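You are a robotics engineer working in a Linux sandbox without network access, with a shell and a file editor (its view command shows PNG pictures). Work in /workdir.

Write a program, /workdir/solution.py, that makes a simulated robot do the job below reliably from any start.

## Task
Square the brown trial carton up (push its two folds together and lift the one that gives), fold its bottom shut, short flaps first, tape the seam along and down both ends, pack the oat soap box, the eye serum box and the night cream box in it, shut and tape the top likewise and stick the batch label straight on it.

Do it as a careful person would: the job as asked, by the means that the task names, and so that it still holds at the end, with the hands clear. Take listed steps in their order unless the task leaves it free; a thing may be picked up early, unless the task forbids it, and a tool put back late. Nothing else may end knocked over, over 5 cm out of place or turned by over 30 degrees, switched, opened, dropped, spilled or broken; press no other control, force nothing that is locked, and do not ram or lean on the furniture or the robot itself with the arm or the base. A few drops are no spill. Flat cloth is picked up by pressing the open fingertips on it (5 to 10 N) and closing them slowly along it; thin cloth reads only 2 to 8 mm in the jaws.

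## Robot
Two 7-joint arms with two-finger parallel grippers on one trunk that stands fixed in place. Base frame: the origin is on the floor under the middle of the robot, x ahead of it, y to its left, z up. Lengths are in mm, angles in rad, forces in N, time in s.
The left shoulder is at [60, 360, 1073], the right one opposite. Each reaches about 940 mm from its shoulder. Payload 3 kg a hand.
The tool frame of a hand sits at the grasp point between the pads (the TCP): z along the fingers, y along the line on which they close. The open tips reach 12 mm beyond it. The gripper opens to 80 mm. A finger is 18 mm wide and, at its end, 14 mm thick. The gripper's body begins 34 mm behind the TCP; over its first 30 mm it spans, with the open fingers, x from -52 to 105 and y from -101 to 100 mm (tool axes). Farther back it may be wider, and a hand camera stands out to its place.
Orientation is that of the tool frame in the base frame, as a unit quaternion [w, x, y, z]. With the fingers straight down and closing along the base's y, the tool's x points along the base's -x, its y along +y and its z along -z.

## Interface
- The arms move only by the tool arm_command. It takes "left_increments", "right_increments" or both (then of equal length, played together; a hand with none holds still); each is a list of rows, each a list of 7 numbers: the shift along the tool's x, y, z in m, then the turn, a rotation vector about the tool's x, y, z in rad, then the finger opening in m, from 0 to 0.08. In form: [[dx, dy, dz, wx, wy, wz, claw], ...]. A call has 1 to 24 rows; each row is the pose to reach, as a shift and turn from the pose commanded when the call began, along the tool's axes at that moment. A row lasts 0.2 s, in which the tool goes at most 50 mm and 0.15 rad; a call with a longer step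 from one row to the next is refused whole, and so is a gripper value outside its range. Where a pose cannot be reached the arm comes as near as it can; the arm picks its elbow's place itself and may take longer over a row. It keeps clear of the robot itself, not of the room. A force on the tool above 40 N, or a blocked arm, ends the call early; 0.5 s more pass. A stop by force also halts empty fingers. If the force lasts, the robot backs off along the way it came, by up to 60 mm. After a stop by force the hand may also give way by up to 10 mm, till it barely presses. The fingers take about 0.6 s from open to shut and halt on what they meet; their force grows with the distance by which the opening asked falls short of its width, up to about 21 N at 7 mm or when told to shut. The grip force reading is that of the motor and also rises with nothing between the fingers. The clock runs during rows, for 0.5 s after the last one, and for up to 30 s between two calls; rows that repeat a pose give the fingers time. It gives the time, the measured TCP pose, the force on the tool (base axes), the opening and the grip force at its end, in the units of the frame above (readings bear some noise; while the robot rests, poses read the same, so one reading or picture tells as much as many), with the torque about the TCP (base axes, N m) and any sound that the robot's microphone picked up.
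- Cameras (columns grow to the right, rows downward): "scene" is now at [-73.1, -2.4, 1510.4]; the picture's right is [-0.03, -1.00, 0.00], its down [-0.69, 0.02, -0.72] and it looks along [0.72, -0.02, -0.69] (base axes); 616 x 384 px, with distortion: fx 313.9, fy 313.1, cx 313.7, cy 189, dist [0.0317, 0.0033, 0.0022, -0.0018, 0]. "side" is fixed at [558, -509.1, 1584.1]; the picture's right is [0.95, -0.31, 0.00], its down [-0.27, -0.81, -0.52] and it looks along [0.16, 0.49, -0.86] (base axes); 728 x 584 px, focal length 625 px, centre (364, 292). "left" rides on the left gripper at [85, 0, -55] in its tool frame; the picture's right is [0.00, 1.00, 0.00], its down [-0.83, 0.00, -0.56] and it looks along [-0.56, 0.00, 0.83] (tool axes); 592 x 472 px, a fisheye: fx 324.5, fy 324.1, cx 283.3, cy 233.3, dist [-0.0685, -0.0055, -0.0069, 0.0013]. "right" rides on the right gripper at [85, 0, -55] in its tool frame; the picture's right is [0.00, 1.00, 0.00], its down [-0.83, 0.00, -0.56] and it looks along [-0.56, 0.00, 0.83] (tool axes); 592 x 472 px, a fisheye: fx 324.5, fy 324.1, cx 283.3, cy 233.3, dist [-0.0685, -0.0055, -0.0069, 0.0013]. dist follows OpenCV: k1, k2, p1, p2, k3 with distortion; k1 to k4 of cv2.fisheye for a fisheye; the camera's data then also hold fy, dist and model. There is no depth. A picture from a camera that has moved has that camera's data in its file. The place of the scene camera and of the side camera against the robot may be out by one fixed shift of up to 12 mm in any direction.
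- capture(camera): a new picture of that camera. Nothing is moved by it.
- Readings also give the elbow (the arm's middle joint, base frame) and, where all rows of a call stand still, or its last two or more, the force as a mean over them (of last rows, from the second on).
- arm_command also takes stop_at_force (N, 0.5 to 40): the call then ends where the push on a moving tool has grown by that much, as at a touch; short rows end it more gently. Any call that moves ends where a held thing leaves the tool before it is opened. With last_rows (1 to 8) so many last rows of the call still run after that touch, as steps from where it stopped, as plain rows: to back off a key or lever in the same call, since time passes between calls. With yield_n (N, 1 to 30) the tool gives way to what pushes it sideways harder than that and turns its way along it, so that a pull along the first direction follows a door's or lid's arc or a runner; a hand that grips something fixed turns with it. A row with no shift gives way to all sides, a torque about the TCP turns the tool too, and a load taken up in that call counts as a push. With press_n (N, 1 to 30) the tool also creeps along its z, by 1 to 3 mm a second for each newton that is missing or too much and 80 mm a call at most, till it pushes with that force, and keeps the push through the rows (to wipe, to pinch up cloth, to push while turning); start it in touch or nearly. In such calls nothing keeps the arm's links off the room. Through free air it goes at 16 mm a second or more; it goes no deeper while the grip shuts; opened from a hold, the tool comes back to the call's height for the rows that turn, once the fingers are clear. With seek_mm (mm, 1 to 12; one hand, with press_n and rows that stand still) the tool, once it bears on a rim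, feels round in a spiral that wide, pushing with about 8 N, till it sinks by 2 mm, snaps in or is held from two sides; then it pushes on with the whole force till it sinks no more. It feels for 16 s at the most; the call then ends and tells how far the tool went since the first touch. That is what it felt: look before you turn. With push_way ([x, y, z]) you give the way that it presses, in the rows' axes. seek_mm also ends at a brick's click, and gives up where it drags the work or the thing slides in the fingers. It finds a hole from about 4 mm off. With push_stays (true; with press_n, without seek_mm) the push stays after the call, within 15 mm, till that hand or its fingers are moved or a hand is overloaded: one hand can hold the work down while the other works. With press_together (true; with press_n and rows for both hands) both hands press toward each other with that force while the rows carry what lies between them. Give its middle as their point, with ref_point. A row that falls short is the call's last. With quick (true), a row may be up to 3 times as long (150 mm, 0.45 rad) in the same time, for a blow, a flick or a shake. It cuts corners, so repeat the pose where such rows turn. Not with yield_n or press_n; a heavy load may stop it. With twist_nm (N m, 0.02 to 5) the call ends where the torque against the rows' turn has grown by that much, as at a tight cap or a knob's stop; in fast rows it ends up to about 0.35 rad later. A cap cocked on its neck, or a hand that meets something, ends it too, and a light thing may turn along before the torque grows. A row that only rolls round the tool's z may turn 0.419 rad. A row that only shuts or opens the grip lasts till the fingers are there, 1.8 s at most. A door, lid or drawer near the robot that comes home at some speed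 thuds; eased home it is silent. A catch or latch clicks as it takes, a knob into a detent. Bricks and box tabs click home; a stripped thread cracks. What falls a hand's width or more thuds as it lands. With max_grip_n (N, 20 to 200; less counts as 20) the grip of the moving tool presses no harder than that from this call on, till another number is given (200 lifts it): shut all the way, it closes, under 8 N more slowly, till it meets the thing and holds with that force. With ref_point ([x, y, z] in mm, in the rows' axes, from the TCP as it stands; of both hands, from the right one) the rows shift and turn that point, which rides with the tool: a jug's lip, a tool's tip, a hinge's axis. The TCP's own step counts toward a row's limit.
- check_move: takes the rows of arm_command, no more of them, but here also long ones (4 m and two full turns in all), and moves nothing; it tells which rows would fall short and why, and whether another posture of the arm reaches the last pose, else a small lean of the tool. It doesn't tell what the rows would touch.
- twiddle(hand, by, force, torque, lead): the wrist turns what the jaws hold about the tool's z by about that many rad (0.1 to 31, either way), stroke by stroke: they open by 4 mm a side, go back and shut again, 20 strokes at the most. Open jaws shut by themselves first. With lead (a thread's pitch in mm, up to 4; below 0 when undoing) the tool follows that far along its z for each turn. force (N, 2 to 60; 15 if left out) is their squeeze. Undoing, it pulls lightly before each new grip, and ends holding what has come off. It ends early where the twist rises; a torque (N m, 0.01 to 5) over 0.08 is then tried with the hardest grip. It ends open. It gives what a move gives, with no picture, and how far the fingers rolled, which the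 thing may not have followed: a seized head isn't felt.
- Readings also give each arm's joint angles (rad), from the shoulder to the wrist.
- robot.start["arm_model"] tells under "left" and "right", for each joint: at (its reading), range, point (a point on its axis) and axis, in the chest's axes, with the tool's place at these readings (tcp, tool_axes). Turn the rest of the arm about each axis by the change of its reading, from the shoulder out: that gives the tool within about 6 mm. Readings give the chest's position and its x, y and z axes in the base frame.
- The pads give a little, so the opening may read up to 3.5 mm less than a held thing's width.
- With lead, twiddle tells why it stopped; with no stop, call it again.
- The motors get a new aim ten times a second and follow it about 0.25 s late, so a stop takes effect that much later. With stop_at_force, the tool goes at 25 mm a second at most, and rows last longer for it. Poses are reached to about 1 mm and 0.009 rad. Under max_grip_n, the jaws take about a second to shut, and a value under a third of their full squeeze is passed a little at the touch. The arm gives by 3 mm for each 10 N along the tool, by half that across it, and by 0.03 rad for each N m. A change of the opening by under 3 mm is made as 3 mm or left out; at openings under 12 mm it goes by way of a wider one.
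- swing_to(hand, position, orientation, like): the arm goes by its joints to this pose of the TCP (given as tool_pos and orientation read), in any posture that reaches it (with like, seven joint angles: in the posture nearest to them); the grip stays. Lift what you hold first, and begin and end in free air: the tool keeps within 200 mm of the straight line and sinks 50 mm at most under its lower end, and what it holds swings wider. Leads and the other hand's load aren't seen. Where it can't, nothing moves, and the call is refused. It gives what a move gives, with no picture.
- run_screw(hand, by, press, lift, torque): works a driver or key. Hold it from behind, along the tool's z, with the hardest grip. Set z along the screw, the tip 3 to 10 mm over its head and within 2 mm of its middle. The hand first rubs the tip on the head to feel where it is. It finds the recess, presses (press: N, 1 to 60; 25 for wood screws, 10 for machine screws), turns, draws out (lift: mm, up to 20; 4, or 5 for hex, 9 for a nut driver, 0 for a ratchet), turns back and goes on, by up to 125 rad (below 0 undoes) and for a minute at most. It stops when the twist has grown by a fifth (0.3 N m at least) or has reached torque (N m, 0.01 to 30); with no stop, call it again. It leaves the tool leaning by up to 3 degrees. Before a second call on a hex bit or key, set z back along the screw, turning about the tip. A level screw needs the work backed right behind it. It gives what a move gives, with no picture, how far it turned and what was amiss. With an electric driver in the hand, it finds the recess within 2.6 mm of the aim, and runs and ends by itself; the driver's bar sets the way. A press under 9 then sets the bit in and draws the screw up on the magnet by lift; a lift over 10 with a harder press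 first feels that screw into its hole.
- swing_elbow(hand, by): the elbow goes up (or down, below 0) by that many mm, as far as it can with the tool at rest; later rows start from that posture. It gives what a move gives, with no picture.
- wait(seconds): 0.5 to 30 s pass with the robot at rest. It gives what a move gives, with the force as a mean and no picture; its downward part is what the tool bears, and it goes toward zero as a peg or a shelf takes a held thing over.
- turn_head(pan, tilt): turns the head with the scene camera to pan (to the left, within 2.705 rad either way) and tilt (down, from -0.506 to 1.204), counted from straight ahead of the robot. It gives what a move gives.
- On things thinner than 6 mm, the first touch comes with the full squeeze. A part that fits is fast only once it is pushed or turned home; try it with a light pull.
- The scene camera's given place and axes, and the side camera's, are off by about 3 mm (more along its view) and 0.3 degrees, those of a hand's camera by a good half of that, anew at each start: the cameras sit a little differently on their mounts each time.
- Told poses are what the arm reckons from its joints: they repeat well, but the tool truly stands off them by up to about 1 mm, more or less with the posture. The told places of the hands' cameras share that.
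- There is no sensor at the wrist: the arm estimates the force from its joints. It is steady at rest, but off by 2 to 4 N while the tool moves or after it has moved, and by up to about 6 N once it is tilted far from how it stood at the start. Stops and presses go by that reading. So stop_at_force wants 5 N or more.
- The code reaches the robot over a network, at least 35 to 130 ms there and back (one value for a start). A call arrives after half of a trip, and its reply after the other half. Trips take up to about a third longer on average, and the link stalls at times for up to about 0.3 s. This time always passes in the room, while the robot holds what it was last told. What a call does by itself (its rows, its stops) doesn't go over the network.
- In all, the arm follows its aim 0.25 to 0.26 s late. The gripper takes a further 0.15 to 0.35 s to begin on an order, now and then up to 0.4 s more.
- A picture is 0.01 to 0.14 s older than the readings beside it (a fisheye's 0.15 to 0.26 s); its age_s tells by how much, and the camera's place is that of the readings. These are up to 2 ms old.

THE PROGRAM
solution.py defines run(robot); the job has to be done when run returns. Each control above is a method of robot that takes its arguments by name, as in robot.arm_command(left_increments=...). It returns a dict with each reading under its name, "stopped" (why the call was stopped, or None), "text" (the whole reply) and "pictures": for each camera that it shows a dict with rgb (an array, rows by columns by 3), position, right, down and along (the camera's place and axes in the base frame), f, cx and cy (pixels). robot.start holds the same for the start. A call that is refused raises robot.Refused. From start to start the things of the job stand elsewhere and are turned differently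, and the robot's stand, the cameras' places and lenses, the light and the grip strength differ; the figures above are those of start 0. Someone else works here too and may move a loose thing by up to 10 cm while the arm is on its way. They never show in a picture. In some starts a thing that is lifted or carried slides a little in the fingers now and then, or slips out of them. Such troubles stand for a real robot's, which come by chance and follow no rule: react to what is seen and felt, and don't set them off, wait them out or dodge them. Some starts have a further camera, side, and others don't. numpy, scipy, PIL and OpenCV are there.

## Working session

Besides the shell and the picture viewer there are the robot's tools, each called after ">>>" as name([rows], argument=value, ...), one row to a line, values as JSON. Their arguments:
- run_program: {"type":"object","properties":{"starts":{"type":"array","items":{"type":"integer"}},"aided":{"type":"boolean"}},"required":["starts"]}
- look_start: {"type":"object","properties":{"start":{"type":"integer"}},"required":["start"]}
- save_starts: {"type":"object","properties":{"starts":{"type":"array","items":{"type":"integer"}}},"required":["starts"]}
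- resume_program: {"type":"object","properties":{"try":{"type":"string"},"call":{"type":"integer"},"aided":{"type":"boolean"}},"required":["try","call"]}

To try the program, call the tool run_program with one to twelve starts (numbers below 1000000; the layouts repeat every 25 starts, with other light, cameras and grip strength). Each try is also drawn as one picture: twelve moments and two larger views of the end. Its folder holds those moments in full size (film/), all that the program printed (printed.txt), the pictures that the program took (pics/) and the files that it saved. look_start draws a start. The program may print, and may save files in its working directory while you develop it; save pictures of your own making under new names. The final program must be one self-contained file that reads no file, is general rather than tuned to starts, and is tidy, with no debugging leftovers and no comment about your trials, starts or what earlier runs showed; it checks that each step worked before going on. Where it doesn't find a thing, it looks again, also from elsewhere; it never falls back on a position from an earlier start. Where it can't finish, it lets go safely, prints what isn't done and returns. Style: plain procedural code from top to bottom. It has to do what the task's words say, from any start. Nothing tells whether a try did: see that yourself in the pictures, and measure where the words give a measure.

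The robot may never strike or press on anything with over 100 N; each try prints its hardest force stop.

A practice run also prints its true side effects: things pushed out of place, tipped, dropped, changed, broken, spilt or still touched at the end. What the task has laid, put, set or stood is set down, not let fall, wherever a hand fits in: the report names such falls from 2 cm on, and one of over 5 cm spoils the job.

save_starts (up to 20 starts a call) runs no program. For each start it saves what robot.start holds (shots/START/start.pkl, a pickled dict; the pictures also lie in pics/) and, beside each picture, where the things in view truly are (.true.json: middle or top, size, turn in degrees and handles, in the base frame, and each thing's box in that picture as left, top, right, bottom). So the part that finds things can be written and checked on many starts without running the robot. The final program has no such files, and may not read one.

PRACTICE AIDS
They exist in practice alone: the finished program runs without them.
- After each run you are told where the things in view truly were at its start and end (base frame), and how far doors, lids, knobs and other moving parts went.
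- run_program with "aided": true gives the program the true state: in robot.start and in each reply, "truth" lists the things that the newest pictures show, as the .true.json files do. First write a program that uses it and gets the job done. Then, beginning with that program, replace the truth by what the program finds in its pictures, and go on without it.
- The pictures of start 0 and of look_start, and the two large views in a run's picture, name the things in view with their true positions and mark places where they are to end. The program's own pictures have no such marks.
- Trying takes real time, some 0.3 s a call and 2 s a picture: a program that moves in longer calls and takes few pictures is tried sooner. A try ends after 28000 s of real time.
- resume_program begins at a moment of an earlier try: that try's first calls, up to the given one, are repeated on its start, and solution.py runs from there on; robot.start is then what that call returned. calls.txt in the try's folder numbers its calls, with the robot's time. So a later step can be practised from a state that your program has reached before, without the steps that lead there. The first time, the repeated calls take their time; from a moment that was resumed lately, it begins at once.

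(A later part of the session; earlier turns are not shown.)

>>> run_program(starts=[744,731])

```text
start 744: the program ran to its end; ended at 1515 s after 676 calls; force stops 0; side effects: none; picture: runs/146_start744/film.png
truly, at the start (base frame, mm): oat soap box middle [643.0, -246.0, 745.0], turned -155.0 degrees; brown trial carton inside top [683.0, 293.0, 808.0], turned -80.0 degrees; eye serum box middle [791.0, -21.0, 747.0], turned -38.0 degrees; night cream box middle [616.0, -84.0, 750.0], turned -18.0 degrees; batch label middle [679.0, 500.0, 805.0], turned -89.0 degrees; brown trial carton left bottom flap middle [637.0, 320.0, 738.0], turned to 0.0 degrees (shut 90.0, open 0.0); brown trial carton front bottom flap middle [639.0, 285.0, 732.0], turned to 0.0 degrees (shut 90.0, open 0.0); label feeder middle [705.0, 501.0, 767.0], turned -89.0 degrees; brown trial carton left wall middle [720.0, 335.0, 738.0], turned to 2.0 degrees (shut 90.0, open 0.0); brown trial carton right bottom flap middle [677.0, 104.0, 734.0], turned to -0.0 degrees (shut 90.0, open 0.0); brown trial carton back bottom flap middle [666.0, 137.0, 741.0], turned to 0.0 degrees (shut 90.0, open 0.0); brown trial carton left top flap middle [804.0, 351.0, 738.0], turned to 0.0 degrees (shut 90.0, open 0.0); brown trial carton front top flap middle [814.0, 317.0, 732.0], turned to 0.0 degrees (shut 90.0, open 0.0); brown trial carton back wall middle [754.0, 153.0, 741.0], turned to 178.0 degrees (shut 90.0, open 0.0)
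truly, at the end (base frame, mm): brown trial carton middle [783.0, 33.0, 782.0], turned -91.0 degrees; oat soap box middle [674.0, 33.0, 748.0], turned 0.0 degrees; eye serum box middle [686.0, 33.0, 786.0], turned -180.0 degrees; night cream box middle [750.0, 33.0, 753.0], turned -90.0 degrees; batch label middle [671.0, 35.0, 835.0], turned 179.0 degrees; label feeder middle [705.0, 501.0, 767.0], turned -89.0 degrees
truly, parts that move: brown trial carton left bottom flap turns from 90 (shut) to 0 (open) degrees: 0 at the start, 0 to 150 on the way, 89.7 at the end; brown trial carton front bottom flap turns from 90 (shut) to 0 (open) degrees: 0 at the start, -75.1 to 90.3 on the way, 90 at the end; brown trial carton left wall turns from 90 (shut) to 0 (open) degrees: 2 at the start, 2 to 135 on the way, 89 at the end; brown trial carton right bottom flap turns from 90 (shut) to 0 (open) degrees: -0 at the start, -0 to 152.2 on the way, 89.7 at the end; brown trial carton back bottom flap turns from 90 (shut) to 0 (open) degrees: 0 at the start, -74.9 to 90.3 on the way, 90 at the end; brown trial carton left top flap turns from 90 (shut) to 0 (open) degrees: 0 at the start, 0 to 148.6 on the way, 89.9 at the end; brown trial carton front top flap turns from 90 (shut) to 0 (open) degrees: 0 at the start, -74 to 90.3 on the way, 90.2 at the end; brown trial carton back wall turns from 90 (shut) to 0 (open) degrees: 178 at the start, 45 to 178 on the way, 91 at the end
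The carton is packed, taped and labelled.

start 731: the program ran to its end; ended at 1595 s after 716 calls; force stops 0; side effects: none; picture: runs/146_start731/film.png
truly, at the start (base frame, mm): brown trial carton middle [649.0, 132.0, 732.0], turned -83.0 degrees; oat soap box middle [705.0, -218.0, 745.0], turned 170.0 degrees; brown trial carton inside top [604.0, 127.0, 808.0], turned -83.0 degrees; eye serum box middle [660.0, -355.0, 747.0], turned 44.0 degrees; night cream box middle [872.0, -130.0, 750.0], turned 46.0 degrees; batch label middle [710.0, 342.0, 805.0], turned -87.0 degrees; brown trial carton back bottom flap middle [578.0, -27.0, 741.0], turned to 0.0 degrees (shut 90.0, open 0.0); brown trial carton back wall middle [666.0, -17.0, 741.0], turned to 178.0 degrees (shut 90.0, open 0.0); label feeder middle [736.0, 343.0, 767.0], turned -87.0 degrees; brown trial carton back top flap middle [754.0, -7.0, 741.0], turned to 0.0 degrees (shut 90.0, open 0.0); brown trial carton left wall middle [645.0, 167.0, 738.0], turned to 2.0 degrees (shut 90.0, open 0.0); brown trial carton left bottom flap middle [560.0, 157.0, 738.0], turned to 0.0 degrees (shut 90.0, open 0.0); brown trial carton front bottom flap middle [560.0, 122.0, 732.0], turned to 0.0 degrees (shut 90.0, open 0.0); brown trial carton left top flap middle [729.0, 177.0, 738.0], turned to 0.0 degrees (shut 90.0, open 0.0); brown trial carton front top flap middle [737.0, 142.0, 732.0], turned to 0.0 degrees (shut 90.0, open 0.0); blue tape gun middle [764.0, 519.0, 759.0], turned 10.0 degrees
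truly, at the end (base frame, mm): brown trial carton middle [783.0, 0.0, 782.0], turned -92.0 degrees; oat soap box middle [674.0, 0.0, 748.0], turned 0.0 degrees; brown trial carton inside top [706.0, 2.0, 738.0], turned -92.0 degrees; eye serum box middle [684.0, 0.0, 786.0], turned -180.0 degrees; night cream box middle [749.0, 0.0, 754.0], turned 0.0 degrees; batch label middle [672.0, 3.0, 835.0], turned 179.0 degrees; label feeder middle [736.0, 343.0, 767.0], turned -87.0 degrees; blue tape gun middle [762.0, 525.0, 759.0], turned 11.0 degrees
truly, parts that move: brown trial carton back bottom flap turns from 90 (shut) to 0 (open) degrees: 0 at the start, -73.1 to 90.3 on the way, 90 at the end; brown trial carton back wall turns from 90 (shut) to 0 (open) degrees: 178 at the start, 45 to 178 on the way, 92 at the end; brown trial carton back top flap turns from 90 (shut) to 0 (open) degrees: 0 at the start, -76 to 90.3 on the way, 90.2 at the end; brown trial carton left wall turns from 90 (shut) to 0 (open) degrees: 2 at the start, 2 to 135 on the way, 88 at the end; brown trial carton left bottom flap turns from 90 (shut) to 0 (open) degrees: 0 at the start, 0 to 148.6 on the way, 89.7 at the end; brown trial carton front bottom flap turns from 90 (shut) to 0 (open) degrees: 0 at the start, -76.9 to 90.3 on the way, 90 at the end; brown trial carton left top flap turns from 90 (shut) to 0 (open) degrees: 0 at the start, 0 to 147.9 on the way, 89.9 at the end; brown trial carton front top flap turns from 90 (shut) to 0 (open) degrees: 0 at the start, -73.4 to 90.3 on the way, 90.2 at the end
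The carton is packed, taped and labelled.
```

```bash
cd /workdir; md5sum solution.py; wc -l solution.py; rm -rf src_146; cp -r src src_146; ls -d runs/14[5-9]* runs/15* 2>/dev/null | tr '\n' ' '
```

```text
335eee9fa6ae09fc46cd0224e236918c  solution.py
1971 solution.py
runs/145_start743 runs/145_start744 runs/145_start745 runs/145_start746 runs/145_start747 runs/145_start748 runs/145_start749 runs/145_start750 runs/145_start751 runs/145_start752 runs/145_start753 runs/145_start754 runs/146_start731 runs/146_start744 
```

View /workdir/runs/146_start744/film.png

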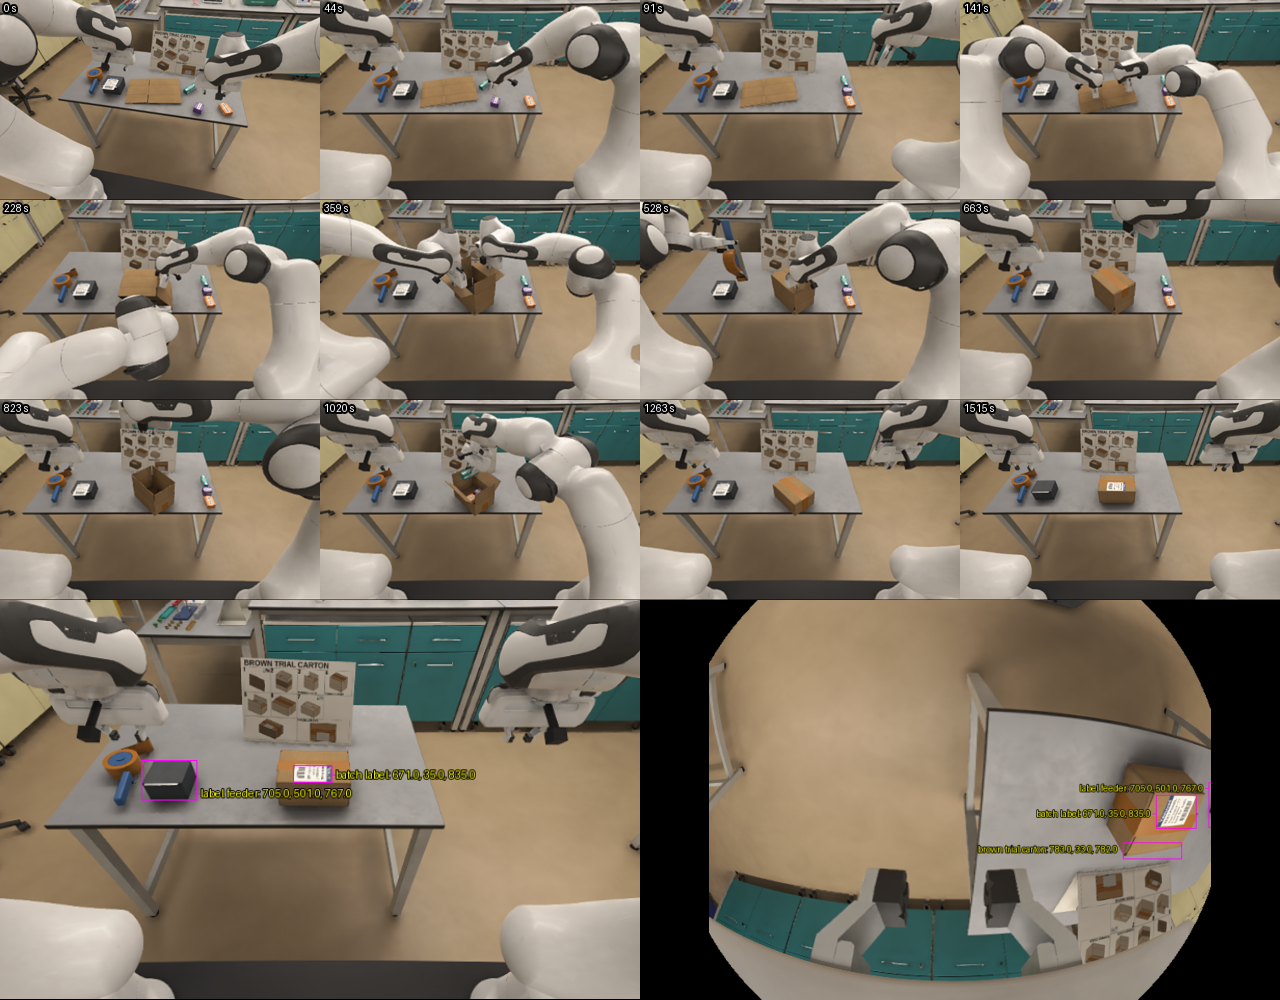

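>>> run_program(starts=[755,756,757,758,759,760,761,762,763,764,765,766])

```text
start 755: the program ran to its end; ended at 1500 s after 655 calls; force stops 0; side effects: none; picture: runs/147_start755/film.png
truly, at the start (base frame, mm): brown trial carton middle [682.0, 85.0, 732.0], turned -76.0 degrees; oat soap box middle [796.0, -222.0, 745.0], turned 121.0 degrees; brown trial carton inside top [639.0, 75.0, 808.0], turned -76.0 degrees; eye serum box middle [794.0, -347.0, 747.0], turned -157.0 degrees; night cream box middle [609.0, -287.0, 750.0], turned 179.0 degrees; batch label middle [678.0, 305.0, 805.0], turned -94.0 degrees; label feeder middle [704.0, 303.0, 767.0], turned -94.0 degrees; brown trial carton right bottom flap middle [643.0, -114.0, 734.0], turned to -0.0 degrees (shut 90.0, open 0.0); brown trial carton back bottom flap middle [631.0, -81.0, 741.0], turned to 0.0 degrees (shut 90.0, open 0.0); brown trial carton left wall middle [674.0, 119.0, 738.0], turned to 2.0 degrees (shut 90.0, open 0.0); brown trial carton right wall middle [726.0, -95.0, 734.0], turned to 2.0 degrees (shut 90.0, open 0.0); brown trial carton left bottom flap middle [592.0, 100.0, 738.0], turned to 0.0 degrees (shut 90.0, open 0.0); brown trial carton back wall middle [717.0, -60.0, 741.0], turned to 178.0 degrees (shut 90.0, open 0.0); brown trial carton left top flap middle [757.0, 139.0, 738.0], turned to 0.0 degrees (shut 90.0, open 0.0); brown trial carton front bottom flap middle [596.0, 65.0, 732.0], turned to 0.0 degrees (shut 90.0, open 0.0); blue tape gun middle [764.0, 469.0, 759.0], turned 10.0 degrees
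truly, at the end (base frame, mm): brown trial carton middle [783.0, -27.0, 782.0], turned -91.0 degrees; oat soap box middle [675.0, -28.0, 748.0], turned -180.0 degrees; brown trial carton inside top [706.0, -26.0, 738.0], turned -91.0 degrees; eye serum box middle [686.0, -27.0, 786.0], turned 0.0 degrees; night cream box middle [748.0, -27.0, 753.0], turned 90.0 degrees; batch label middle [673.0, -23.0, 835.0], turned 179.0 degrees; label feeder middle [703.0, 303.0, 767.0], turned -94.0 degrees; blue tape gun middle [761.0, 479.0, 759.0], turned 10.0 degrees
truly, parts that move: brown trial carton right bottom flap turns from 90 (shut) to 0 (open) degrees: -0 at the start, -0 to 153.8 on the way, 89.7 at the end; brown trial carton back bottom flap turns from 90 (shut) to 0 (open) degrees: 0 at the start, -75.1 to 90.3 on the way, 90 at the end; brown trial carton left wall turns from 90 (shut) to 0 (open) degrees: 2 at the start, 2 to 135 on the way, 89.2 at the end; brown trial carton right wall turns from 90 (shut) to 0 (open) degrees: 2 at the start, 2 to 135 on the way, 89.2 at the end; brown trial carton left bottom flap turns from 90 (shut) to 0 (open) degrees: 0 at the start, 0 to 149.9 on the way, 89.7 at the end; brown trial carton back wall turns from 90 (shut) to 0 (open) degrees: 178 at the start, 45 to 178 on the way, 90.8 at the end; brown trial carton left top flap turns from 90 (shut) to 0 (open) degrees: 0 at the start, 0 to 150 on the way, 89.9 at the end; brown trial carton front bottom flap turns from 90 (shut) to 0 (open) degrees: 0 at the start, -76.2 to 90.3 on the way, 90 at the end
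The carton is packed, taped and labelled.

start 756: the program ran to its end; ended at 1508 s after 673 calls; force stops 0; side effects: none; picture: runs/147_start756/film.png
truly, at the start (base frame, mm): brown trial carton middle [649.0, 132.0, 732.0], turned -83.0 degrees; oat soap box middle [705.0, -218.0, 745.0], turned 170.0 degrees; brown trial carton inside top [604.0, 127.0, 808.0], turned -83.0 degrees; eye serum box middle [659.0, -356.0, 747.0], turned 44.0 degrees; night cream box middle [872.0, -131.0, 750.0], turned 46.0 degrees; batch label middle [710.0, 341.0, 805.0], turned -87.0 degrees; label feeder middle [736.0, 343.0, 767.0], turned -87.0 degrees; brown trial carton left bottom flap middle [560.0, 157.0, 738.0], turned to 0.0 degrees (shut 90.0, open 0.0); brown trial carton left wall middle [645.0, 167.0, 738.0], turned to 2.0 degrees (shut 90.0, open 0.0); brown trial carton front bottom flap middle [560.0, 121.0, 732.0], turned to 0.0 degrees (shut 90.0, open 0.0); brown trial carton left top flap middle [729.0, 176.0, 738.0], turned to 0.0 degrees (shut 90.0, open 0.0); brown trial carton front top flap middle [737.0, 142.0, 732.0], turned to 0.0 degrees (shut 90.0, open 0.0); brown trial carton right bottom flap middle [586.0, -62.0, 734.0], turned to -0.0 degrees (shut 90.0, open 0.0); brown trial carton right wall middle [670.0, -52.0, 734.0], turned to 2.0 degrees (shut 90.0, open 0.0); blue tape gun middle [764.0, 519.0, 759.0], turned 10.0 degrees; brown trial carton back bottom flap middle [578.0, -27.0, 741.0], turned to 0.0 degrees (shut 90.0, open 0.0)
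truly, at the end (base frame, mm): brown trial carton middle [784.0, 0.0, 782.0], turned -92.0 degrees; oat soap box middle [674.0, 0.0, 748.0], turned -1.0 degrees; brown trial carton inside top [707.0, 2.0, 738.0], turned -92.0 degrees; eye serum box middle [687.0, -1.0, 786.0], turned 179.0 degrees; night cream box middle [751.0, -1.0, 753.0], turned -1.0 degrees; batch label middle [675.0, 1.0, 835.0], turned 179.0 degrees; label feeder middle [736.0, 343.0, 767.0], turned -87.0 degrees; blue tape gun middle [763.0, 523.0, 759.0], turned 11.0 degrees
truly, parts that move: brown trial carton left bottom flap turns from 90 (shut) to 0 (open) degrees: 0 at the start, 0 to 149.9 on the way, 89.7 at the end; brown trial carton left wall turns from 90 (shut) to 0 (open) degrees: 2 at the start, 2 to 135 on the way, 88.1 at the end; brown trial carton front bottom flap turns from 90 (shut) to 0 (open) degrees: 0 at the start, -76.2 to 90.3 on the way, 90 at the end; brown trial carton left top flap turns from 90 (shut) to 0 (open) degrees: 0 at the start, 0 to 149.5 on the way, 89.9 at the end; brown trial carton front top flap turns from 90 (shut) to 0 (open) degrees: 0 at the start, -74.4 to 90.3 on the way, 90.2 at the end; brown trial carton right bottom flap turns from 90 (shut) to 0 (open) degrees: -0 at the start, -0 to 154.3 on the way, 89.7 at the end; brown trial carton right wall turns from 90 (shut) to 0 (open) degrees: 2 at the start, 2 to 135 on the way, 88.1 at the end; brown trial carton back bottom flap turns from 90 (shut) to 0 (open) degrees: 0 at the start, -74.3 to 90.3 on the way, 90 at the end
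The carton is packed, taped and labelled.

start 757: the program ran to its end; ended at 1510 s after 666 calls; force stops 0; side effects: none; picture: runs/147_start757/film.png
truly, at the start (base frame, mm): brown trial carton middle [714.0, 209.0, 732.0], turned -89.0 degrees; oat soap box middle [626.0, -234.0, 745.0], turned -31.0 degrees; brown trial carton inside top [669.0, 208.0, 808.0], turned -89.0 degrees; eye serum box middle [840.0, -170.0, 747.0], turned -99.0 degrees; night cream box middle [629.0, -118.0, 750.0], turned -146.0 degrees; batch label middle [713.0, 453.0, 805.0], turned -94.0 degrees; brown trial carton right bottom flap middle [633.0, 22.0, 734.0], turned to -0.0 degrees (shut 90.0, open 0.0); brown trial carton back bottom flap middle [628.0, 57.0, 741.0], turned to 0.0 degrees (shut 90.0, open 0.0); brown trial carton right wall middle [718.0, 23.0, 734.0], turned to 2.0 degrees (shut 90.0, open 0.0); label feeder middle [739.0, 451.0, 767.0], turned -94.0 degrees; brown trial carton back wall middle [717.0, 59.0, 741.0], turned to 178.0 degrees (shut 90.0, open 0.0); brown trial carton left bottom flap middle [628.0, 242.0, 738.0], turned to 0.0 degrees (shut 90.0, open 0.0); brown trial carton back top flap middle [806.0, 61.0, 741.0], turned to 0.0 degrees (shut 90.0, open 0.0); brown trial carton front bottom flap middle [625.0, 207.0, 732.0], turned to 0.0 degrees (shut 90.0, open 0.0); brown trial carton left wall middle [713.0, 244.0, 738.0], turned to 2.0 degrees (shut 90.0, open 0.0); brown trial carton left top flap middle [798.0, 246.0, 738.0], turned to 0.0 degrees (shut 90.0, open 0.0)
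truly, at the end (base frame, mm): brown trial carton middle [783.0, 0.0, 782.0], turned -91.0 degrees; oat soap box middle [677.0, 0.0, 748.0], turned -180.0 degrees; brown trial carton inside top [707.0, 2.0, 738.0], turned -91.0 degrees; eye serum box middle [687.0, 0.0, 786.0], turned 0.0 degrees; night cream box middle [750.0, 0.0, 753.0], turned -180.0 degrees; batch label middle [674.0, 3.0, 835.0], turned 179.0 degrees; label feeder middle [739.0, 451.0, 767.0], turned -94.0 degrees
truly, parts that move: brown trial carton right bottom flap turns from 90 (shut) to 0 (open) degrees: -0 at the start, -0 to 152.8 on the way, 89.7 at the end; brown trial carton back bottom flap turns from 90 (shut) to 0 (open) degrees: 0 at the start, -75.1 to 90.3 on the way, 90 at the end; brown trial carton right wall turns from 90 (shut) to 0 (open) degrees: 2 at the start, 2 to 135 on the way, 88.3 at the end; brown trial carton back wall turns from 90 (shut) to 0 (open) degrees: 178 at the start, 45 to 178 on the way, 91.7 at the end; brown trial carton left bottom flap turns from 90 (shut) to 0 (open) degrees: 0 at the start, 0 to 149 on the way, 89.7 at the end; brown trial carton back top flap turns from 90 (shut) to 0 (open) degrees: 0 at the start, -75.7 to 90.3 on the way, 90.2 at the end; brown trial carton front bottom flap turns from 90 (shut) to 0 (open) degrees: 0 at the start, -76.6 to 90.3 on the way, 90 at the end; brown trial carton left wall turns from 90 (shut) to 0 (open) degrees: 2 at the start, 2 to 135 on the way, 88.3 at the end
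The carton is packed, taped and labelled.

start 758: the program ran to its end; ended at 1609 s after 684 calls; force stops 0; side effects: none; picture: runs/147_start758/film.png
truly, at the start (base frame, mm): brown trial carton middle [735.0, 155.0, 732.0], turned -90.0 degrees; oat soap box middle [692.0, -361.0, 745.0], turned 23.0 degrees; brown trial carton inside top [690.0, 155.0, 808.0], turned -90.0 degrees; eye serum box middle [720.0, -165.0, 747.0], turned 89.0 degrees; night cream box middle [816.0, -144.0, 750.0], turned 92.0 degrees; batch label middle [675.0, 365.0, 805.0], turned -90.0 degrees; brown trial carton right bottom flap middle [650.0, -30.0, 734.0], turned to -0.0 degrees (shut 90.0, open 0.0); brown trial carton back bottom flap middle [646.0, 5.0, 741.0], turned to 0.0 degrees (shut 90.0, open 0.0); brown trial carton back wall middle [735.0, 5.0, 741.0], turned to 178.0 degrees (shut 90.0, open 0.0); brown trial carton left bottom flap middle [650.0, 190.0, 738.0], turned to 0.0 degrees (shut 90.0, open 0.0); label feeder middle [701.0, 365.0, 767.0], turned -90.0 degrees; brown trial carton front bottom flap middle [646.0, 155.0, 732.0], turned to 0.0 degrees (shut 90.0, open 0.0); brown trial carton back top flap middle [824.0, 5.0, 741.0], turned to 0.0 degrees (shut 90.0, open 0.0); brown trial carton left wall middle [735.0, 190.0, 738.0], turned to 2.0 degrees (shut 90.0, open 0.0)
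truly, at the end (base frame, mm): brown trial carton middle [784.0, 0.0, 782.0], turned -91.0 degrees; oat soap box middle [677.0, 0.0, 748.0], turned 180.0 degrees; brown trial carton inside top [707.0, 1.0, 738.0], turned -91.0 degrees; eye serum box middle [689.0, -1.0, 786.0], turned 180.0 degrees; night cream box middle [751.0, -2.0, 754.0], turned 0.0 degrees; batch label middle [674.0, 4.0, 835.0], turned 180.0 degrees; label feeder middle [701.0, 365.0, 767.0], turned -90.0 degrees; blue tape gun middle [762.0, 523.0, 759.0], turned 11.0 degrees
truly, parts that move: brown trial carton right bottom flap turns from 90 (shut) to 0 (open) degrees: -0 at the start, -0 to 153 on the way, 89.7 at the end; brown trial carton back bottom flap turns from 90 (shut) to 0 (open) degrees: 0 at the start, -75.7 to 90.3 on the way, 90 at the end; brown trial carton back wall turns from 90 (shut) to 0 (open) degrees: 178 at the start, 45 to 178 on the way, 90.8 at the end; brown trial carton left bottom flap turns from 90 (shut) to 0 (open) degrees: 0 at the start, 0 to 151.8 on the way, 89.7 at the end; brown trial carton front bottom flap turns from 90 (shut) to 0 (open) degrees: 0 at the start, -75.7 to 90.3 on the way, 90 at the end; brown trial carton back top flap turns from 90 (shut) to 0 (open) degrees: 0 at the start, -74.6 to 90.3 on the way, 90.2 at the end; brown trial carton left wall turns from 90 (shut) to 0 (open) degrees: 2 at the start, 2 to 135 on the way, 89.2 at the end; brown trial carton right wall turns from 90 (shut) to 0 (open) degrees: 2 at the start, 2 to 135 on the way, 89.2 at the end
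The carton is packed, taped and labelled.

start 759: the program ran to its end; ended at 1677 s after 718 calls; force stops 0; side effects: none; picture: runs/147_start759/film.png
truly, at the start (base frame, mm): oat soap box middle [732.0, -362.0, 745.0], turned 148.0 degrees; brown trial carton inside top [638.0, 59.0, 808.0], turned -86.0 degrees; eye serum box middle [864.0, -295.0, 747.0], turned 161.0 degrees; night cream box middle [681.0, -264.0, 750.0], turned -44.0 degrees; batch label middle [720.0, 308.0, 805.0], turned -101.0 degrees; brown trial carton left bottom flap middle [595.0, 91.0, 738.0], turned to 0.0 degrees (shut 90.0, open 0.0); brown trial carton front bottom flap middle [594.0, 56.0, 732.0], turned to 0.0 degrees (shut 90.0, open 0.0); brown trial carton left wall middle [680.0, 97.0, 738.0], turned to 2.0 degrees (shut 90.0, open 0.0); label feeder middle [745.0, 303.0, 767.0], turned -101.0 degrees; brown trial carton right bottom flap middle [611.0, -129.0, 734.0], turned to -0.0 degrees (shut 90.0, open 0.0); brown trial carton left top flap middle [764.0, 104.0, 738.0], turned to 0.0 degrees (shut 90.0, open 0.0); brown trial carton back bottom flap middle [605.0, -94.0, 741.0], turned to 0.0 degrees (shut 90.0, open 0.0); brown trial carton front top flap middle [771.0, 69.0, 732.0], turned to 0.0 degrees (shut 90.0, open 0.0); brown trial carton right wall middle [696.0, -122.0, 734.0], turned to 2.0 degrees (shut 90.0, open 0.0); brown trial carton back wall middle [693.0, -87.0, 741.0], turned to 178.0 degrees (shut 90.0, open 0.0); brown trial carton right top flap middle [781.0, -116.0, 734.0], turned to -0.0 degrees (shut 90.0, open 0.0)
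truly, at the end (base frame, mm): brown trial carton middle [783.0, -22.0, 782.0], turned -91.0 degrees; oat soap box middle [675.0, -20.0, 748.0], turned 0.0 degrees; brown trial carton inside top [706.0, -21.0, 738.0], turned -91.0 degrees; eye serum box middle [685.0, -21.0, 786.0], turned 0.0 degrees; night cream box middle [751.0, -21.0, 753.0], turned -90.0 degrees; batch label middle [673.0, -20.0, 835.0], turned 180.0 degrees; label feeder middle [745.0, 303.0, 767.0], turned -101.0 degrees
truly, parts that move: brown trial carton left bottom flap turns from 90 (shut) to 0 (open) degrees: 0 at the start, 0 to 151.1 on the way, 89.7 at the end; brown trial carton front bottom flap turns from 90 (shut) to 0 (open) degrees: 0 at the start, -75.7 to 90.3 on the way, 90 at the end; brown trial carton left wall turns from 90 (shut) to 0 (open) degrees: 2 at the start, 2 to 135 on the way, 89 at the end; brown trial carton right bottom flap turns from 90 (shut) to 0 (open) degrees: -0 at the start, -1 to 153.5 on the way, 89.7 at the end; brown trial carton left top flap turns from 90 (shut) to 0 (open) degrees: 0 at the start, 0 to 151.8 on the way, 89.9 at the end; brown trial carton back bottom flap turns from 90 (shut) to 0 (open) degrees: 0 at the start, -75 to 90.3 on the way, 90 at the end; brown trial carton front top flap turns from 90 (shut) to 0 (open) degrees: 0 at the start, -74.8 to 90.3 on the way, 90.2 at the end; brown trial carton right wall turns from 90 (shut) to 0 (open) degrees: 2 at the start, 2 to 135 on the way, 89 at the end
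The carton is packed, taped and labelled.

start 760: the program ran to its end; ended at 1559 s after 677 calls; force stops 0; side effects: none; picture: runs/147_start760/film.png
truly, at the start (base frame, mm): oat soap box middle [820.0, -60.0, 745.0], turned -92.0 degrees; brown trial carton inside top [690.0, 255.0, 808.0], turned -90.0 degrees; eye serum box middle [759.0, -195.0, 747.0], turned -42.0 degrees; night cream box middle [643.0, -265.0, 750.0], turned -14.0 degrees; batch label middle [675.0, 465.0, 805.0], turned -90.0 degrees; brown trial carton left bottom flap middle [650.0, 290.0, 738.0], turned to 0.0 degrees (shut 90.0, open 0.0); brown trial carton front bottom flap middle [646.0, 255.0, 732.0], turned to 0.0 degrees (shut 90.0, open 0.0); label feeder middle [701.0, 465.0, 767.0], turned -90.0 degrees; brown trial carton left wall middle [735.0, 290.0, 738.0], turned to 2.0 degrees (shut 90.0, open 0.0); brown trial carton back bottom flap middle [646.0, 105.0, 741.0], turned to 0.0 degrees (shut 90.0, open 0.0); brown trial carton right bottom flap middle [650.0, 70.0, 734.0], turned to -0.0 degrees (shut 90.0, open 0.0); brown trial carton left top flap middle [820.0, 290.0, 738.0], turned to 0.0 degrees (shut 90.0, open 0.0); brown trial carton back wall middle [735.0, 105.0, 741.0], turned to 178.0 degrees (shut 90.0, open 0.0); brown trial carton front top flap middle [824.0, 255.0, 732.0], turned to 0.0 degrees (shut 90.0, open 0.0); brown trial carton right wall middle [735.0, 70.0, 734.0], turned to 2.0 degrees (shut 90.0, open 0.0)
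truly, at the end (base frame, mm): brown trial carton middle [784.0, 0.0, 782.0], turned -92.0 degrees; oat soap box middle [676.0, 1.0, 748.0], turned 0.0 degrees; brown trial carton inside top [707.0, 2.0, 738.0], turned -92.0 degrees; eye serum box middle [688.0, 1.0, 786.0], turned 0.0 degrees; batch label middle [674.0, 2.0, 835.0], turned 179.0 degrees; label feeder middle [701.0, 465.0, 767.0], turned -90.0 degrees
truly, parts that move: brown trial carton left bottom flap turns from 90 (shut) to 0 (open) degrees: 0 at the start, 0 to 148.7 on the way, 89.7 at the end; brown trial carton front bottom flap turns from 90 (shut) to 0 (open) degrees: 0 at the start, -76.3 to 90.3 on the way, 90 at the end; brown trial carton left wall turns from 90 (shut) to 0 (open) degrees: 2 at the start, 2 to 135 on the way, 88.4 at the end; brown trial carton back bottom flap turns from 90 (shut) to 0 (open) degrees: 0 at the start, -74.6 to 90.3 on the way, 90 at the end; brown trial carton right bottom flap turns from 90 (shut) to 0 (open) degrees: -0 at the start, -0 to 154.2 on the way, 89.7 at the end; brown trial carton left top flap turns from 90 (shut) to 0 (open) degrees: 0 at the start, 0 to 148.6 on the way, 89.9 at the end; brown trial carton back wall turns from 90 (shut) to 0 (open) degrees: 178 at the start, 45 to 178 on the way, 91.6 at the end; brown trial carton front top flap turns from 90 (shut) to 0 (open) degrees: 0 at the start, -74 to 90.3 on the way, 90.2 at the end
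The carton is packed, taped and labelled.

start 761: the program ran to its end; ended at 1543 s after 677 calls; force stops 0; side effects: none; picture: runs/147_start761/film.png
truly, at the start (base frame, mm): brown trial carton middle [735.0, 305.0, 732.0], turned -90.0 degrees; oat soap box middle [692.0, -212.0, 745.0], turned 38.0 degrees; brown trial carton inside top [690.0, 305.0, 808.0], turned -90.0 degrees; eye serum box middle [817.0, -70.0, 747.0], turned 119.0 degrees; night cream box middle [639.0, -77.0, 750.0], turned 87.0 degrees; batch label middle [675.0, 515.0, 805.0], turned -90.0 degrees; brown trial carton left bottom flap middle [650.0, 340.0, 738.0], turned to 0.0 degrees (shut 90.0, open 0.0); brown trial carton front bottom flap middle [646.0, 305.0, 732.0], turned to 0.0 degrees (shut 90.0, open 0.0); brown trial carton back bottom flap middle [646.0, 155.0, 741.0], turned to 0.0 degrees (shut 90.0, open 0.0); brown trial carton right bottom flap middle [650.0, 120.0, 734.0], turned to -0.0 degrees (shut 90.0, open 0.0); brown trial carton left wall middle [735.0, 340.0, 738.0], turned to 2.0 degrees (shut 90.0, open 0.0); label feeder middle [701.0, 515.0, 767.0], turned -90.0 degrees; brown trial carton right wall middle [735.0, 120.0, 734.0], turned to 2.0 degrees (shut 90.0, open 0.0); brown trial carton back wall middle [735.0, 155.0, 741.0], turned to 178.0 degrees (shut 90.0, open 0.0); brown trial carton left top flap middle [820.0, 340.0, 738.0], turned to 0.0 degrees (shut 90.0, open 0.0)
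truly, at the end (base frame, mm): brown trial carton middle [784.0, 31.0, 782.0], turned -91.0 degrees; oat soap box middle [676.0, 30.0, 748.0], turned -180.0 degrees; brown trial carton inside top [707.0, 33.0, 738.0], turned -91.0 degrees; eye serum box middle [687.0, 31.0, 786.0], turned -180.0 degrees; night cream box middle [748.0, 30.0, 754.0], turned 0.0 degrees; batch label middle [674.0, 36.0, 835.0], turned 179.0 degrees; label feeder middle [701.0, 515.0, 767.0], turned -90.0 degrees
truly, parts that move: brown trial carton left bottom flap turns from 90 (shut) to 0 (open) degrees: 0 at the start, 0 to 151 on the way, 89.7 at the end; brown trial carton front bottom flap turns from 90 (shut) to 0 (open) degrees: 0 at the start, -76.6 to 90.3 on the way, 90 at the end; brown trial carton back bottom flap turns from 90 (shut) to 0 (open) degrees: 0 at the start, -75.2 to 90.3 on the way, 90 at the end; brown trial carton right bottom flap turns from 90 (shut) to 0 (open) degrees: -0 at the start, -0 to 152.6 on the way, 89.7 at the end; brown trial carton left wall turns from 90 (shut) to 0 (open) degrees: 2 at the start, 2 to 135 on the way, 88.3 at the end; brown trial carton right wall turns from 90 (shut) to 0 (open) degrees: 2 at the start, 2 to 135 on the way, 88.3 at the end; brown trial carton back wall turns from 90 (shut) to 0 (open) degrees: 178 at the start, 45 to 178 on the way, 91.7 at the end; brown trial carton left top flap turns from 90 (shut) to 0 (open) degrees: 0 at the start, 0 to 150.8 on the way, 89.9 at the end
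The carton is packed, taped and labelled.

start 762: the program ran to its end; ended at 1528 s after 670 calls; force stops 0; side effects: none; picture: runs/147_start762/film.png
truly, at the start (base frame, mm): oat soap box middle [674.0, -72.0, 745.0], turned 146.0 degrees; brown trial carton inside top [679.0, 267.0, 808.0], turned -100.0 degrees; eye serum box middle [587.0, -73.0, 747.0], turned -93.0 degrees; night cream box middle [644.0, -243.0, 750.0], turned -134.0 degrees; batch label middle [757.0, 457.0, 805.0], turned -93.0 degrees; brown trial carton front bottom flap middle [635.0, 275.0, 732.0], turned to 0.0 degrees (shut 90.0, open 0.0); brown trial carton left bottom flap middle [645.0, 309.0, 738.0], turned to 0.0 degrees (shut 90.0, open 0.0); brown trial carton back bottom flap middle [608.0, 128.0, 741.0], turned to 0.0 degrees (shut 90.0, open 0.0); brown trial carton right bottom flap middle [606.0, 92.0, 734.0], turned to -0.0 degrees (shut 90.0, open 0.0); brown trial carton left wall middle [729.0, 294.0, 738.0], turned to 2.0 degrees (shut 90.0, open 0.0); brown trial carton back wall middle [696.0, 112.0, 741.0], turned to 178.0 degrees (shut 90.0, open 0.0); brown trial carton right wall middle [690.0, 77.0, 734.0], turned to 2.0 degrees (shut 90.0, open 0.0); label feeder middle [783.0, 456.0, 767.0], turned -93.0 degrees; brown trial carton left top flap middle [813.0, 278.0, 738.0], turned to 0.0 degrees (shut 90.0, open 0.0); brown trial carton front top flap middle [810.0, 243.0, 732.0], turned to 0.0 degrees (shut 90.0, open 0.0); brown trial carton right top flap middle [773.0, 62.0, 734.0], turned to -0.0 degrees (shut 90.0, open 0.0)
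truly, at the end (base frame, mm): brown trial carton middle [785.0, -1.0, 782.0], turned -92.0 degrees; oat soap box middle [676.0, -2.0, 748.0], turned 180.0 degrees; brown trial carton inside top [708.0, 1.0, 738.0], turned -92.0 degrees; eye serum box middle [688.0, -1.0, 786.0], turned 0.0 degrees; night cream box middle [751.0, -2.0, 753.0], turned 180.0 degrees; batch label middle [674.0, 0.0, 835.0], turned 179.0 degrees; label feeder middle [783.0, 456.0, 767.0], turned -93.0 degrees
truly, parts that move: brown trial carton front bottom flap turns from 90 (shut) to 0 (open) degrees: 0 at the start, -75.5 to 90.3 on the way, 90 at the end; brown trial carton left bottom flap turns from 90 (shut) to 0 (open) degrees: 0 at the start, 0 to 151.1 on the way, 89.7 at the end; brown trial carton back bottom flap turns from 90 (shut) to 0 (open) degrees: 0 at the start, -74.7 to 90.3 on the way, 90 at the end; brown trial carton right bottom flap turns from 90 (shut) to 0 (open) degrees: -0 at the start, -0 to 152.1 on the way, 89.7 at the end; brown trial carton left wall turns from 90 (shut) to 0 (open) degrees: 2 at the start, 2 to 135 on the way, 88.6 at the end; brown trial carton back wall turns from 90 (shut) to 0 (open) degrees: 178 at the start, 45 to 178 on the way, 91.4 at the end; brown trial carton right wall turns from 90 (shut) to 0 (open) degrees: 2 at the start, 2 to 135 on the way, 88.6 at the end; brown trial carton left top flap turns from 90 (shut) to 0 (open) degrees: 0 at the start, 0 to 148.9 on the way, 89.9 at the end
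The carton is packed, taped and labelled.

start 763: the program ran to its end; ended at 1606 s after 722 calls; force stops 0; side effects: none; picture: runs/147_start763/film.png
truly, at the start (base frame, mm): brown trial carton middle [765.0, 289.0, 732.0], turned -98.0 degrees; oat soap box middle [745.0, -102.0, 745.0], turned 95.0 degrees; brown trial carton inside top [721.0, 295.0, 808.0], turned -98.0 degrees; eye serum box middle [662.0, -113.0, 747.0], turned -67.0 degrees; night cream box middle [671.0, -235.0, 750.0], turned 131.0 degrees; batch label middle [747.0, 501.0, 805.0], turned -80.0 degrees; brown trial carton front bottom flap middle [677.0, 301.0, 732.0], turned to 0.0 degrees (shut 90.0, open 0.0); brown trial carton back bottom flap middle [656.0, 153.0, 741.0], turned to 0.0 degrees (shut 90.0, open 0.0); brown trial carton left bottom flap middle [686.0, 336.0, 738.0], turned to 0.0 degrees (shut 90.0, open 0.0); brown trial carton right bottom flap middle [655.0, 118.0, 734.0], turned to -0.0 degrees (shut 90.0, open 0.0); brown trial carton left wall middle [770.0, 324.0, 738.0], turned to 2.0 degrees (shut 90.0, open 0.0); brown trial carton back wall middle [744.0, 141.0, 741.0], turned to 178.0 degrees (shut 90.0, open 0.0); brown trial carton right wall middle [739.0, 106.0, 734.0], turned to 2.0 degrees (shut 90.0, open 0.0)
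truly, at the end (base frame, mm): brown trial carton middle [783.0, 36.0, 782.0], turned -91.0 degrees; oat soap box middle [674.0, 38.0, 748.0], turned 177.0 degrees; brown trial carton inside top [707.0, 38.0, 738.0], turned -91.0 degrees; eye serum box middle [687.0, 38.0, 787.0], turned -180.0 degrees; night cream box middle [741.0, 28.0, 754.0], turned 86.0 degrees; batch label middle [675.0, 39.0, 835.0], turned 179.0 degrees; label feeder middle [772.0, 505.0, 767.0], turned -80.0 degrees; brown trial carton left top flap middle [709.0, 110.0, 829.0], turned to 89.9 degrees (shut 90.0, open 0.0)
truly, parts that move: brown trial carton front bottom flap turns from 90 (shut) to 0 (open) degrees: 0 at the start, -75.7 to 90.3 on the way, 90 at the end; brown trial carton back bottom flap turns from 90 (shut) to 0 (open) degrees: 0 at the start, -75.1 to 90.3 on the way, 90 at the end; brown trial carton left bottom flap turns from 90 (shut) to 0 (open) degrees: 0 at the start, 0 to 152.2 on the way, 89.7 at the end; brown trial carton right bottom flap turns from 90 (shut) to 0 (open) degrees: -0 at the start, -0 to 151.1 on the way, 89.7 at the end; brown trial carton left wall turns from 90 (shut) to 0 (open) degrees: 2 at the start, 2 to 135 on the way, 88.9 at the end; brown trial carton back wall turns from 90 (shut) to 0 (open) degrees: 178 at the start, 45 to 178 on the way, 91.1 at the end; brown trial carton right wall turns from 90 (shut) to 0 (open) degrees: 2 at the start, 2 to 135 on the way, 88.9 at the end; brown trial carton back top flap turns from 90 (shut) to 0 (open) degrees: 0 at the start, -74.6 to 90.3 on the way, 90.2 at the end
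The carton is packed, taped and labelled.

start 764: the program ran to its end; ended at 1500 s after 666 calls; force stops 0; side effects: none; picture: runs/147_start764/film.png
truly, at the start (base frame, mm): brown trial carton middle [699.0, 92.0, 732.0], turned -84.0 degrees; oat soap box middle [766.0, -399.0, 745.0], turned -45.0 degrees; brown trial carton inside top [655.0, 87.0, 808.0], turned -84.0 degrees; eye serum box middle [888.0, -243.0, 747.0], turned 36.0 degrees; night cream box middle [671.0, -263.0, 750.0], turned -152.0 degrees; batch label middle [713.0, 311.0, 805.0], turned -93.0 degrees; brown trial carton left bottom flap middle [611.0, 118.0, 738.0], turned to 0.0 degrees (shut 90.0, open 0.0); label feeder middle [739.0, 310.0, 767.0], turned -93.0 degrees; brown trial carton front bottom flap middle [611.0, 83.0, 732.0], turned to 0.0 degrees (shut 90.0, open 0.0); brown trial carton left wall middle [696.0, 127.0, 738.0], turned to 2.0 degrees (shut 90.0, open 0.0); brown trial carton left top flap middle [780.0, 136.0, 738.0], turned to 0.0 degrees (shut 90.0, open 0.0); brown trial carton front top flap middle [788.0, 101.0, 732.0], turned to 0.0 degrees (shut 90.0, open 0.0); brown trial carton back bottom flap middle [627.0, -66.0, 741.0], turned to 0.0 degrees (shut 90.0, open 0.0); brown trial carton back wall middle [715.0, -57.0, 741.0], turned to 178.0 degrees (shut 90.0, open 0.0); brown trial carton right bottom flap middle [634.0, -101.0, 734.0], turned to -0.0 degrees (shut 90.0, open 0.0); blue tape gun middle [814.0, 469.0, 759.0], turned 10.0 degrees
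truly, at the end (base frame, mm): brown trial carton middle [784.0, -33.0, 782.0], turned -91.0 degrees; oat soap box middle [674.0, -34.0, 748.0], turned -179.0 degrees; brown trial carton inside top [707.0, -32.0, 738.0], turned -91.0 degrees; eye serum box middle [686.0, -33.0, 786.0], turned -179.0 degrees; night cream box middle [752.0, -33.0, 754.0], turned 180.0 degrees; batch label middle [673.0, -28.0, 835.0], turned 180.0 degrees; label feeder middle [739.0, 310.0, 767.0], turned -93.0 degrees; brown trial carton right top flap middle [704.0, -107.0, 829.0], turned to 89.9 degrees (shut 90.0, open 0.0)
truly, parts that move: brown trial carton left bottom flap turns from 90 (shut) to 0 (open) degrees: 0 at the start, 0 to 149.8 on the way, 89.7 at the end; brown trial carton front bottom flap turns from 90 (shut) to 0 (open) degrees: 0 at the start, -75.9 to 90.3 on the way, 90 at the end; brown trial carton left wall turns from 90 (shut) to 0 (open) degrees: 2 at the start, 2 to 135 on the way, 88.5 at the end; brown trial carton left top flap turns from 90 (shut) to 0 (open) degrees: 0 at the start, 0 to 151.7 on the way, 89.9 at the end; brown trial carton front top flap turns from 90 (shut) to 0 (open) degrees: 0 at the start, -74.5 to 90.3 on the way, 90.2 at the end; brown trial carton back bottom flap turns from 90 (shut) to 0 (open) degrees: 0 at the start, -74.6 to 90.3 on the way, 90 at the end; brown trial carton back wall turns from 90 (shut) to 0 (open) degrees: 178 at the start, 45 to 178 on the way, 91.5 at the end; brown trial carton right bottom flap turns from 90 (shut) to 0 (open) degrees: -0 at the start, -0 to 153.3 on the way, 89.7 at the end
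The carton is packed, taped and labelled.

start 765: the program ran to its end; ended at 1527 s after 665 calls; force stops 0; side effects: none; picture: runs/147_start765/film.png
truly, at the start (base frame, mm): brown trial carton middle [735.0, 105.0, 732.0], turned -90.0 degrees; oat soap box middle [674.0, -360.0, 745.0], turned 79.0 degrees; brown trial carton inside top [690.0, 105.0, 808.0], turned -90.0 degrees; eye serum box middle [793.0, -276.0, 747.0], turned 153.0 degrees; night cream box middle [590.0, -219.0, 750.0], turned -57.0 degrees; batch label middle [675.0, 315.0, 805.0], turned -90.0 degrees; brown trial carton left bottom flap middle [650.0, 140.0, 738.0], turned to 0.0 degrees (shut 90.0, open 0.0); brown trial carton front bottom flap middle [646.0, 105.0, 732.0], turned to 0.0 degrees (shut 90.0, open 0.0); label feeder middle [701.0, 315.0, 767.0], turned -90.0 degrees; brown trial carton right bottom flap middle [650.0, -80.0, 734.0], turned to -0.0 degrees (shut 90.0, open 0.0); brown trial carton left wall middle [735.0, 140.0, 738.0], turned to 2.0 degrees (shut 90.0, open 0.0); brown trial carton back bottom flap middle [646.0, -45.0, 741.0], turned to 0.0 degrees (shut 90.0, open 0.0); brown trial carton back wall middle [735.0, -45.0, 741.0], turned to 178.0 degrees (shut 90.0, open 0.0); brown trial carton back top flap middle [824.0, -45.0, 741.0], turned to 0.0 degrees (shut 90.0, open 0.0); brown trial carton left top flap middle [820.0, 140.0, 738.0], turned to 0.0 degrees (shut 90.0, open 0.0); brown trial carton front top flap middle [824.0, 105.0, 732.0], turned to 0.0 degrees (shut 90.0, open 0.0)
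truly, at the end (base frame, mm): brown trial carton middle [783.0, -24.0, 782.0], turned -91.0 degrees; oat soap box middle [673.0, -25.0, 748.0], turned 180.0 degrees; brown trial carton inside top [707.0, -23.0, 738.0], turned -91.0 degrees; eye serum box middle [685.0, -24.0, 786.0], turned 0.0 degrees; night cream box middle [750.0, -25.0, 753.0], turned -90.0 degrees; batch label middle [675.0, -21.0, 835.0], turned 179.0 degrees; label feeder middle [701.0, 315.0, 767.0], turned -90.0 degrees; blue tape gun middle [762.0, 478.0, 759.0], turned 10.0 degrees
truly, parts that move: brown trial carton left bottom flap turns from 90 (shut) to 0 (open) degrees: 0 at the start, 0 to 150.4 on the way, 89.7 at the end; brown trial carton front bottom flap turns from 90 (shut) to 0 (open) degrees: 0 at the start, -76.4 to 90.3 on the way, 90 at the end; brown trial carton right bottom flap turns from 90 (shut) to 0 (open) degrees: -0 at the start, -0 to 153.3 on the way, 89.7 at the end; brown trial carton left wall turns from 90 (shut) to 0 (open) degrees: 2 at the start, 2 to 135 on the way, 88.3 at the end; brown trial carton back bottom flap turns from 90 (shut) to 0 (open) degrees: 0 at the start, -74.3 to 90.3 on the way, 90 at the end; brown trial carton back wall turns from 90 (shut) to 0 (open) degrees: 178 at the start, 45 to 178 on the way, 91.7 at the end; brown trial carton back top flap turns from 90 (shut) to 0 (open) degrees: 0 at the start, -74.9 to 90.3 on the way, 90.2 at the end; brown trial carton left top flap turns from 90 (shut) to 0 (open) degrees: 0 at the start, 0 to 149.4 on the way, 89.9 at the end
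The carton is packed, taped and labelled.

start 766: the program ran to its end; ended at 1533 s after 669 calls; force stops 0; side effects: none; picture: runs/147_start766/film.png
truly, at the start (base frame, mm): brown trial carton middle [735.0, 155.0, 732.0], turned -90.0 degrees; oat soap box middle [608.0, -355.0, 745.0], turned 178.0 degrees; brown trial carton inside top [690.0, 155.0, 808.0], turned -90.0 degrees; eye serum box middle [777.0, -164.0, 747.0], turned -48.0 degrees; night cream box middle [655.0, -265.0, 750.0], turned -57.0 degrees; batch label middle [675.0, 365.0, 805.0], turned -90.0 degrees; label feeder middle [701.0, 365.0, 767.0], turned -90.0 degrees; brown trial carton left bottom flap middle [650.0, 190.0, 738.0], turned to 0.0 degrees (shut 90.0, open 0.0); brown trial carton front bottom flap middle [646.0, 155.0, 732.0], turned to 0.0 degrees (shut 90.0, open 0.0); brown trial carton left wall middle [735.0, 190.0, 738.0], turned to 2.0 degrees (shut 90.0, open 0.0); brown trial carton left top flap middle [820.0, 190.0, 738.0], turned to 0.0 degrees (shut 90.0, open 0.0); brown trial carton back bottom flap middle [646.0, 5.0, 741.0], turned to 0.0 degrees (shut 90.0, open 0.0); brown trial carton right bottom flap middle [650.0, -30.0, 734.0], turned to -0.0 degrees (shut 90.0, open 0.0); brown trial carton front top flap middle [824.0, 155.0, 732.0], turned to 0.0 degrees (shut 90.0, open 0.0); brown trial carton right wall middle [735.0, -30.0, 734.0], turned to 2.0 degrees (shut 90.0, open 0.0); blue tape gun middle [764.0, 519.0, 759.0], turned 10.0 degrees
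truly, at the end (base frame, mm): brown trial carton middle [784.0, 1.0, 782.0], turned -91.0 degrees; oat soap box middle [676.0, 1.0, 748.0], turned 0.0 degrees; brown trial carton inside top [707.0, 2.0, 738.0], turned -91.0 degrees; eye serum box middle [687.0, 2.0, 786.0], turned 0.0 degrees; night cream box middle [751.0, 1.0, 753.0], turned -91.0 degrees; batch label middle [675.0, -1.0, 835.0], turned 179.0 degrees; label feeder middle [701.0, 365.0, 767.0], turned -90.0 degrees; blue tape gun middle [763.0, 524.0, 759.0], turned 10.0 degrees
truly, parts that move: brown trial carton left bottom flap turns from 90 (shut) to 0 (open) degrees: 0 at the start, 0 to 152.5 on the way, 89.7 at the end; brown trial carton front bottom flap turns from 90 (shut) to 0 (open) degrees: 0 at the start, -76 to 90.3 on the way, 90 at the end; brown trial carton left wall turns from 90 (shut) to 0 (open) degrees: 2 at the start, 2 to 135 on the way, 88.9 at the end; brown trial carton left top flap turns from 90 (shut) to 0 (open) degrees: 0 at the start, 0 to 154.1 on the way, 90.6 at the end; brown trial carton back bottom flap turns from 90 (shut) to 0 (open) degrees: 0 at the start, -75.9 to 90.3 on the way, 90 at the end; brown trial carton right bottom flap turns from 90 (shut) to 0 (open) degrees: -0 at the start, -0 to 151.9 on the way, 89.7 at the end; brown trial carton front top flap turns from 90 (shut) to 0 (open) degrees: 0 at the start, -74.8 to 90.3 on the way, 90.3 at the end; brown trial carton right wall turns from 90 (shut) to 0 (open) degrees: 2 at the start, 2 to 92.5 on the way, 88.9 at the end
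The carton is packed, taped and labelled.
```

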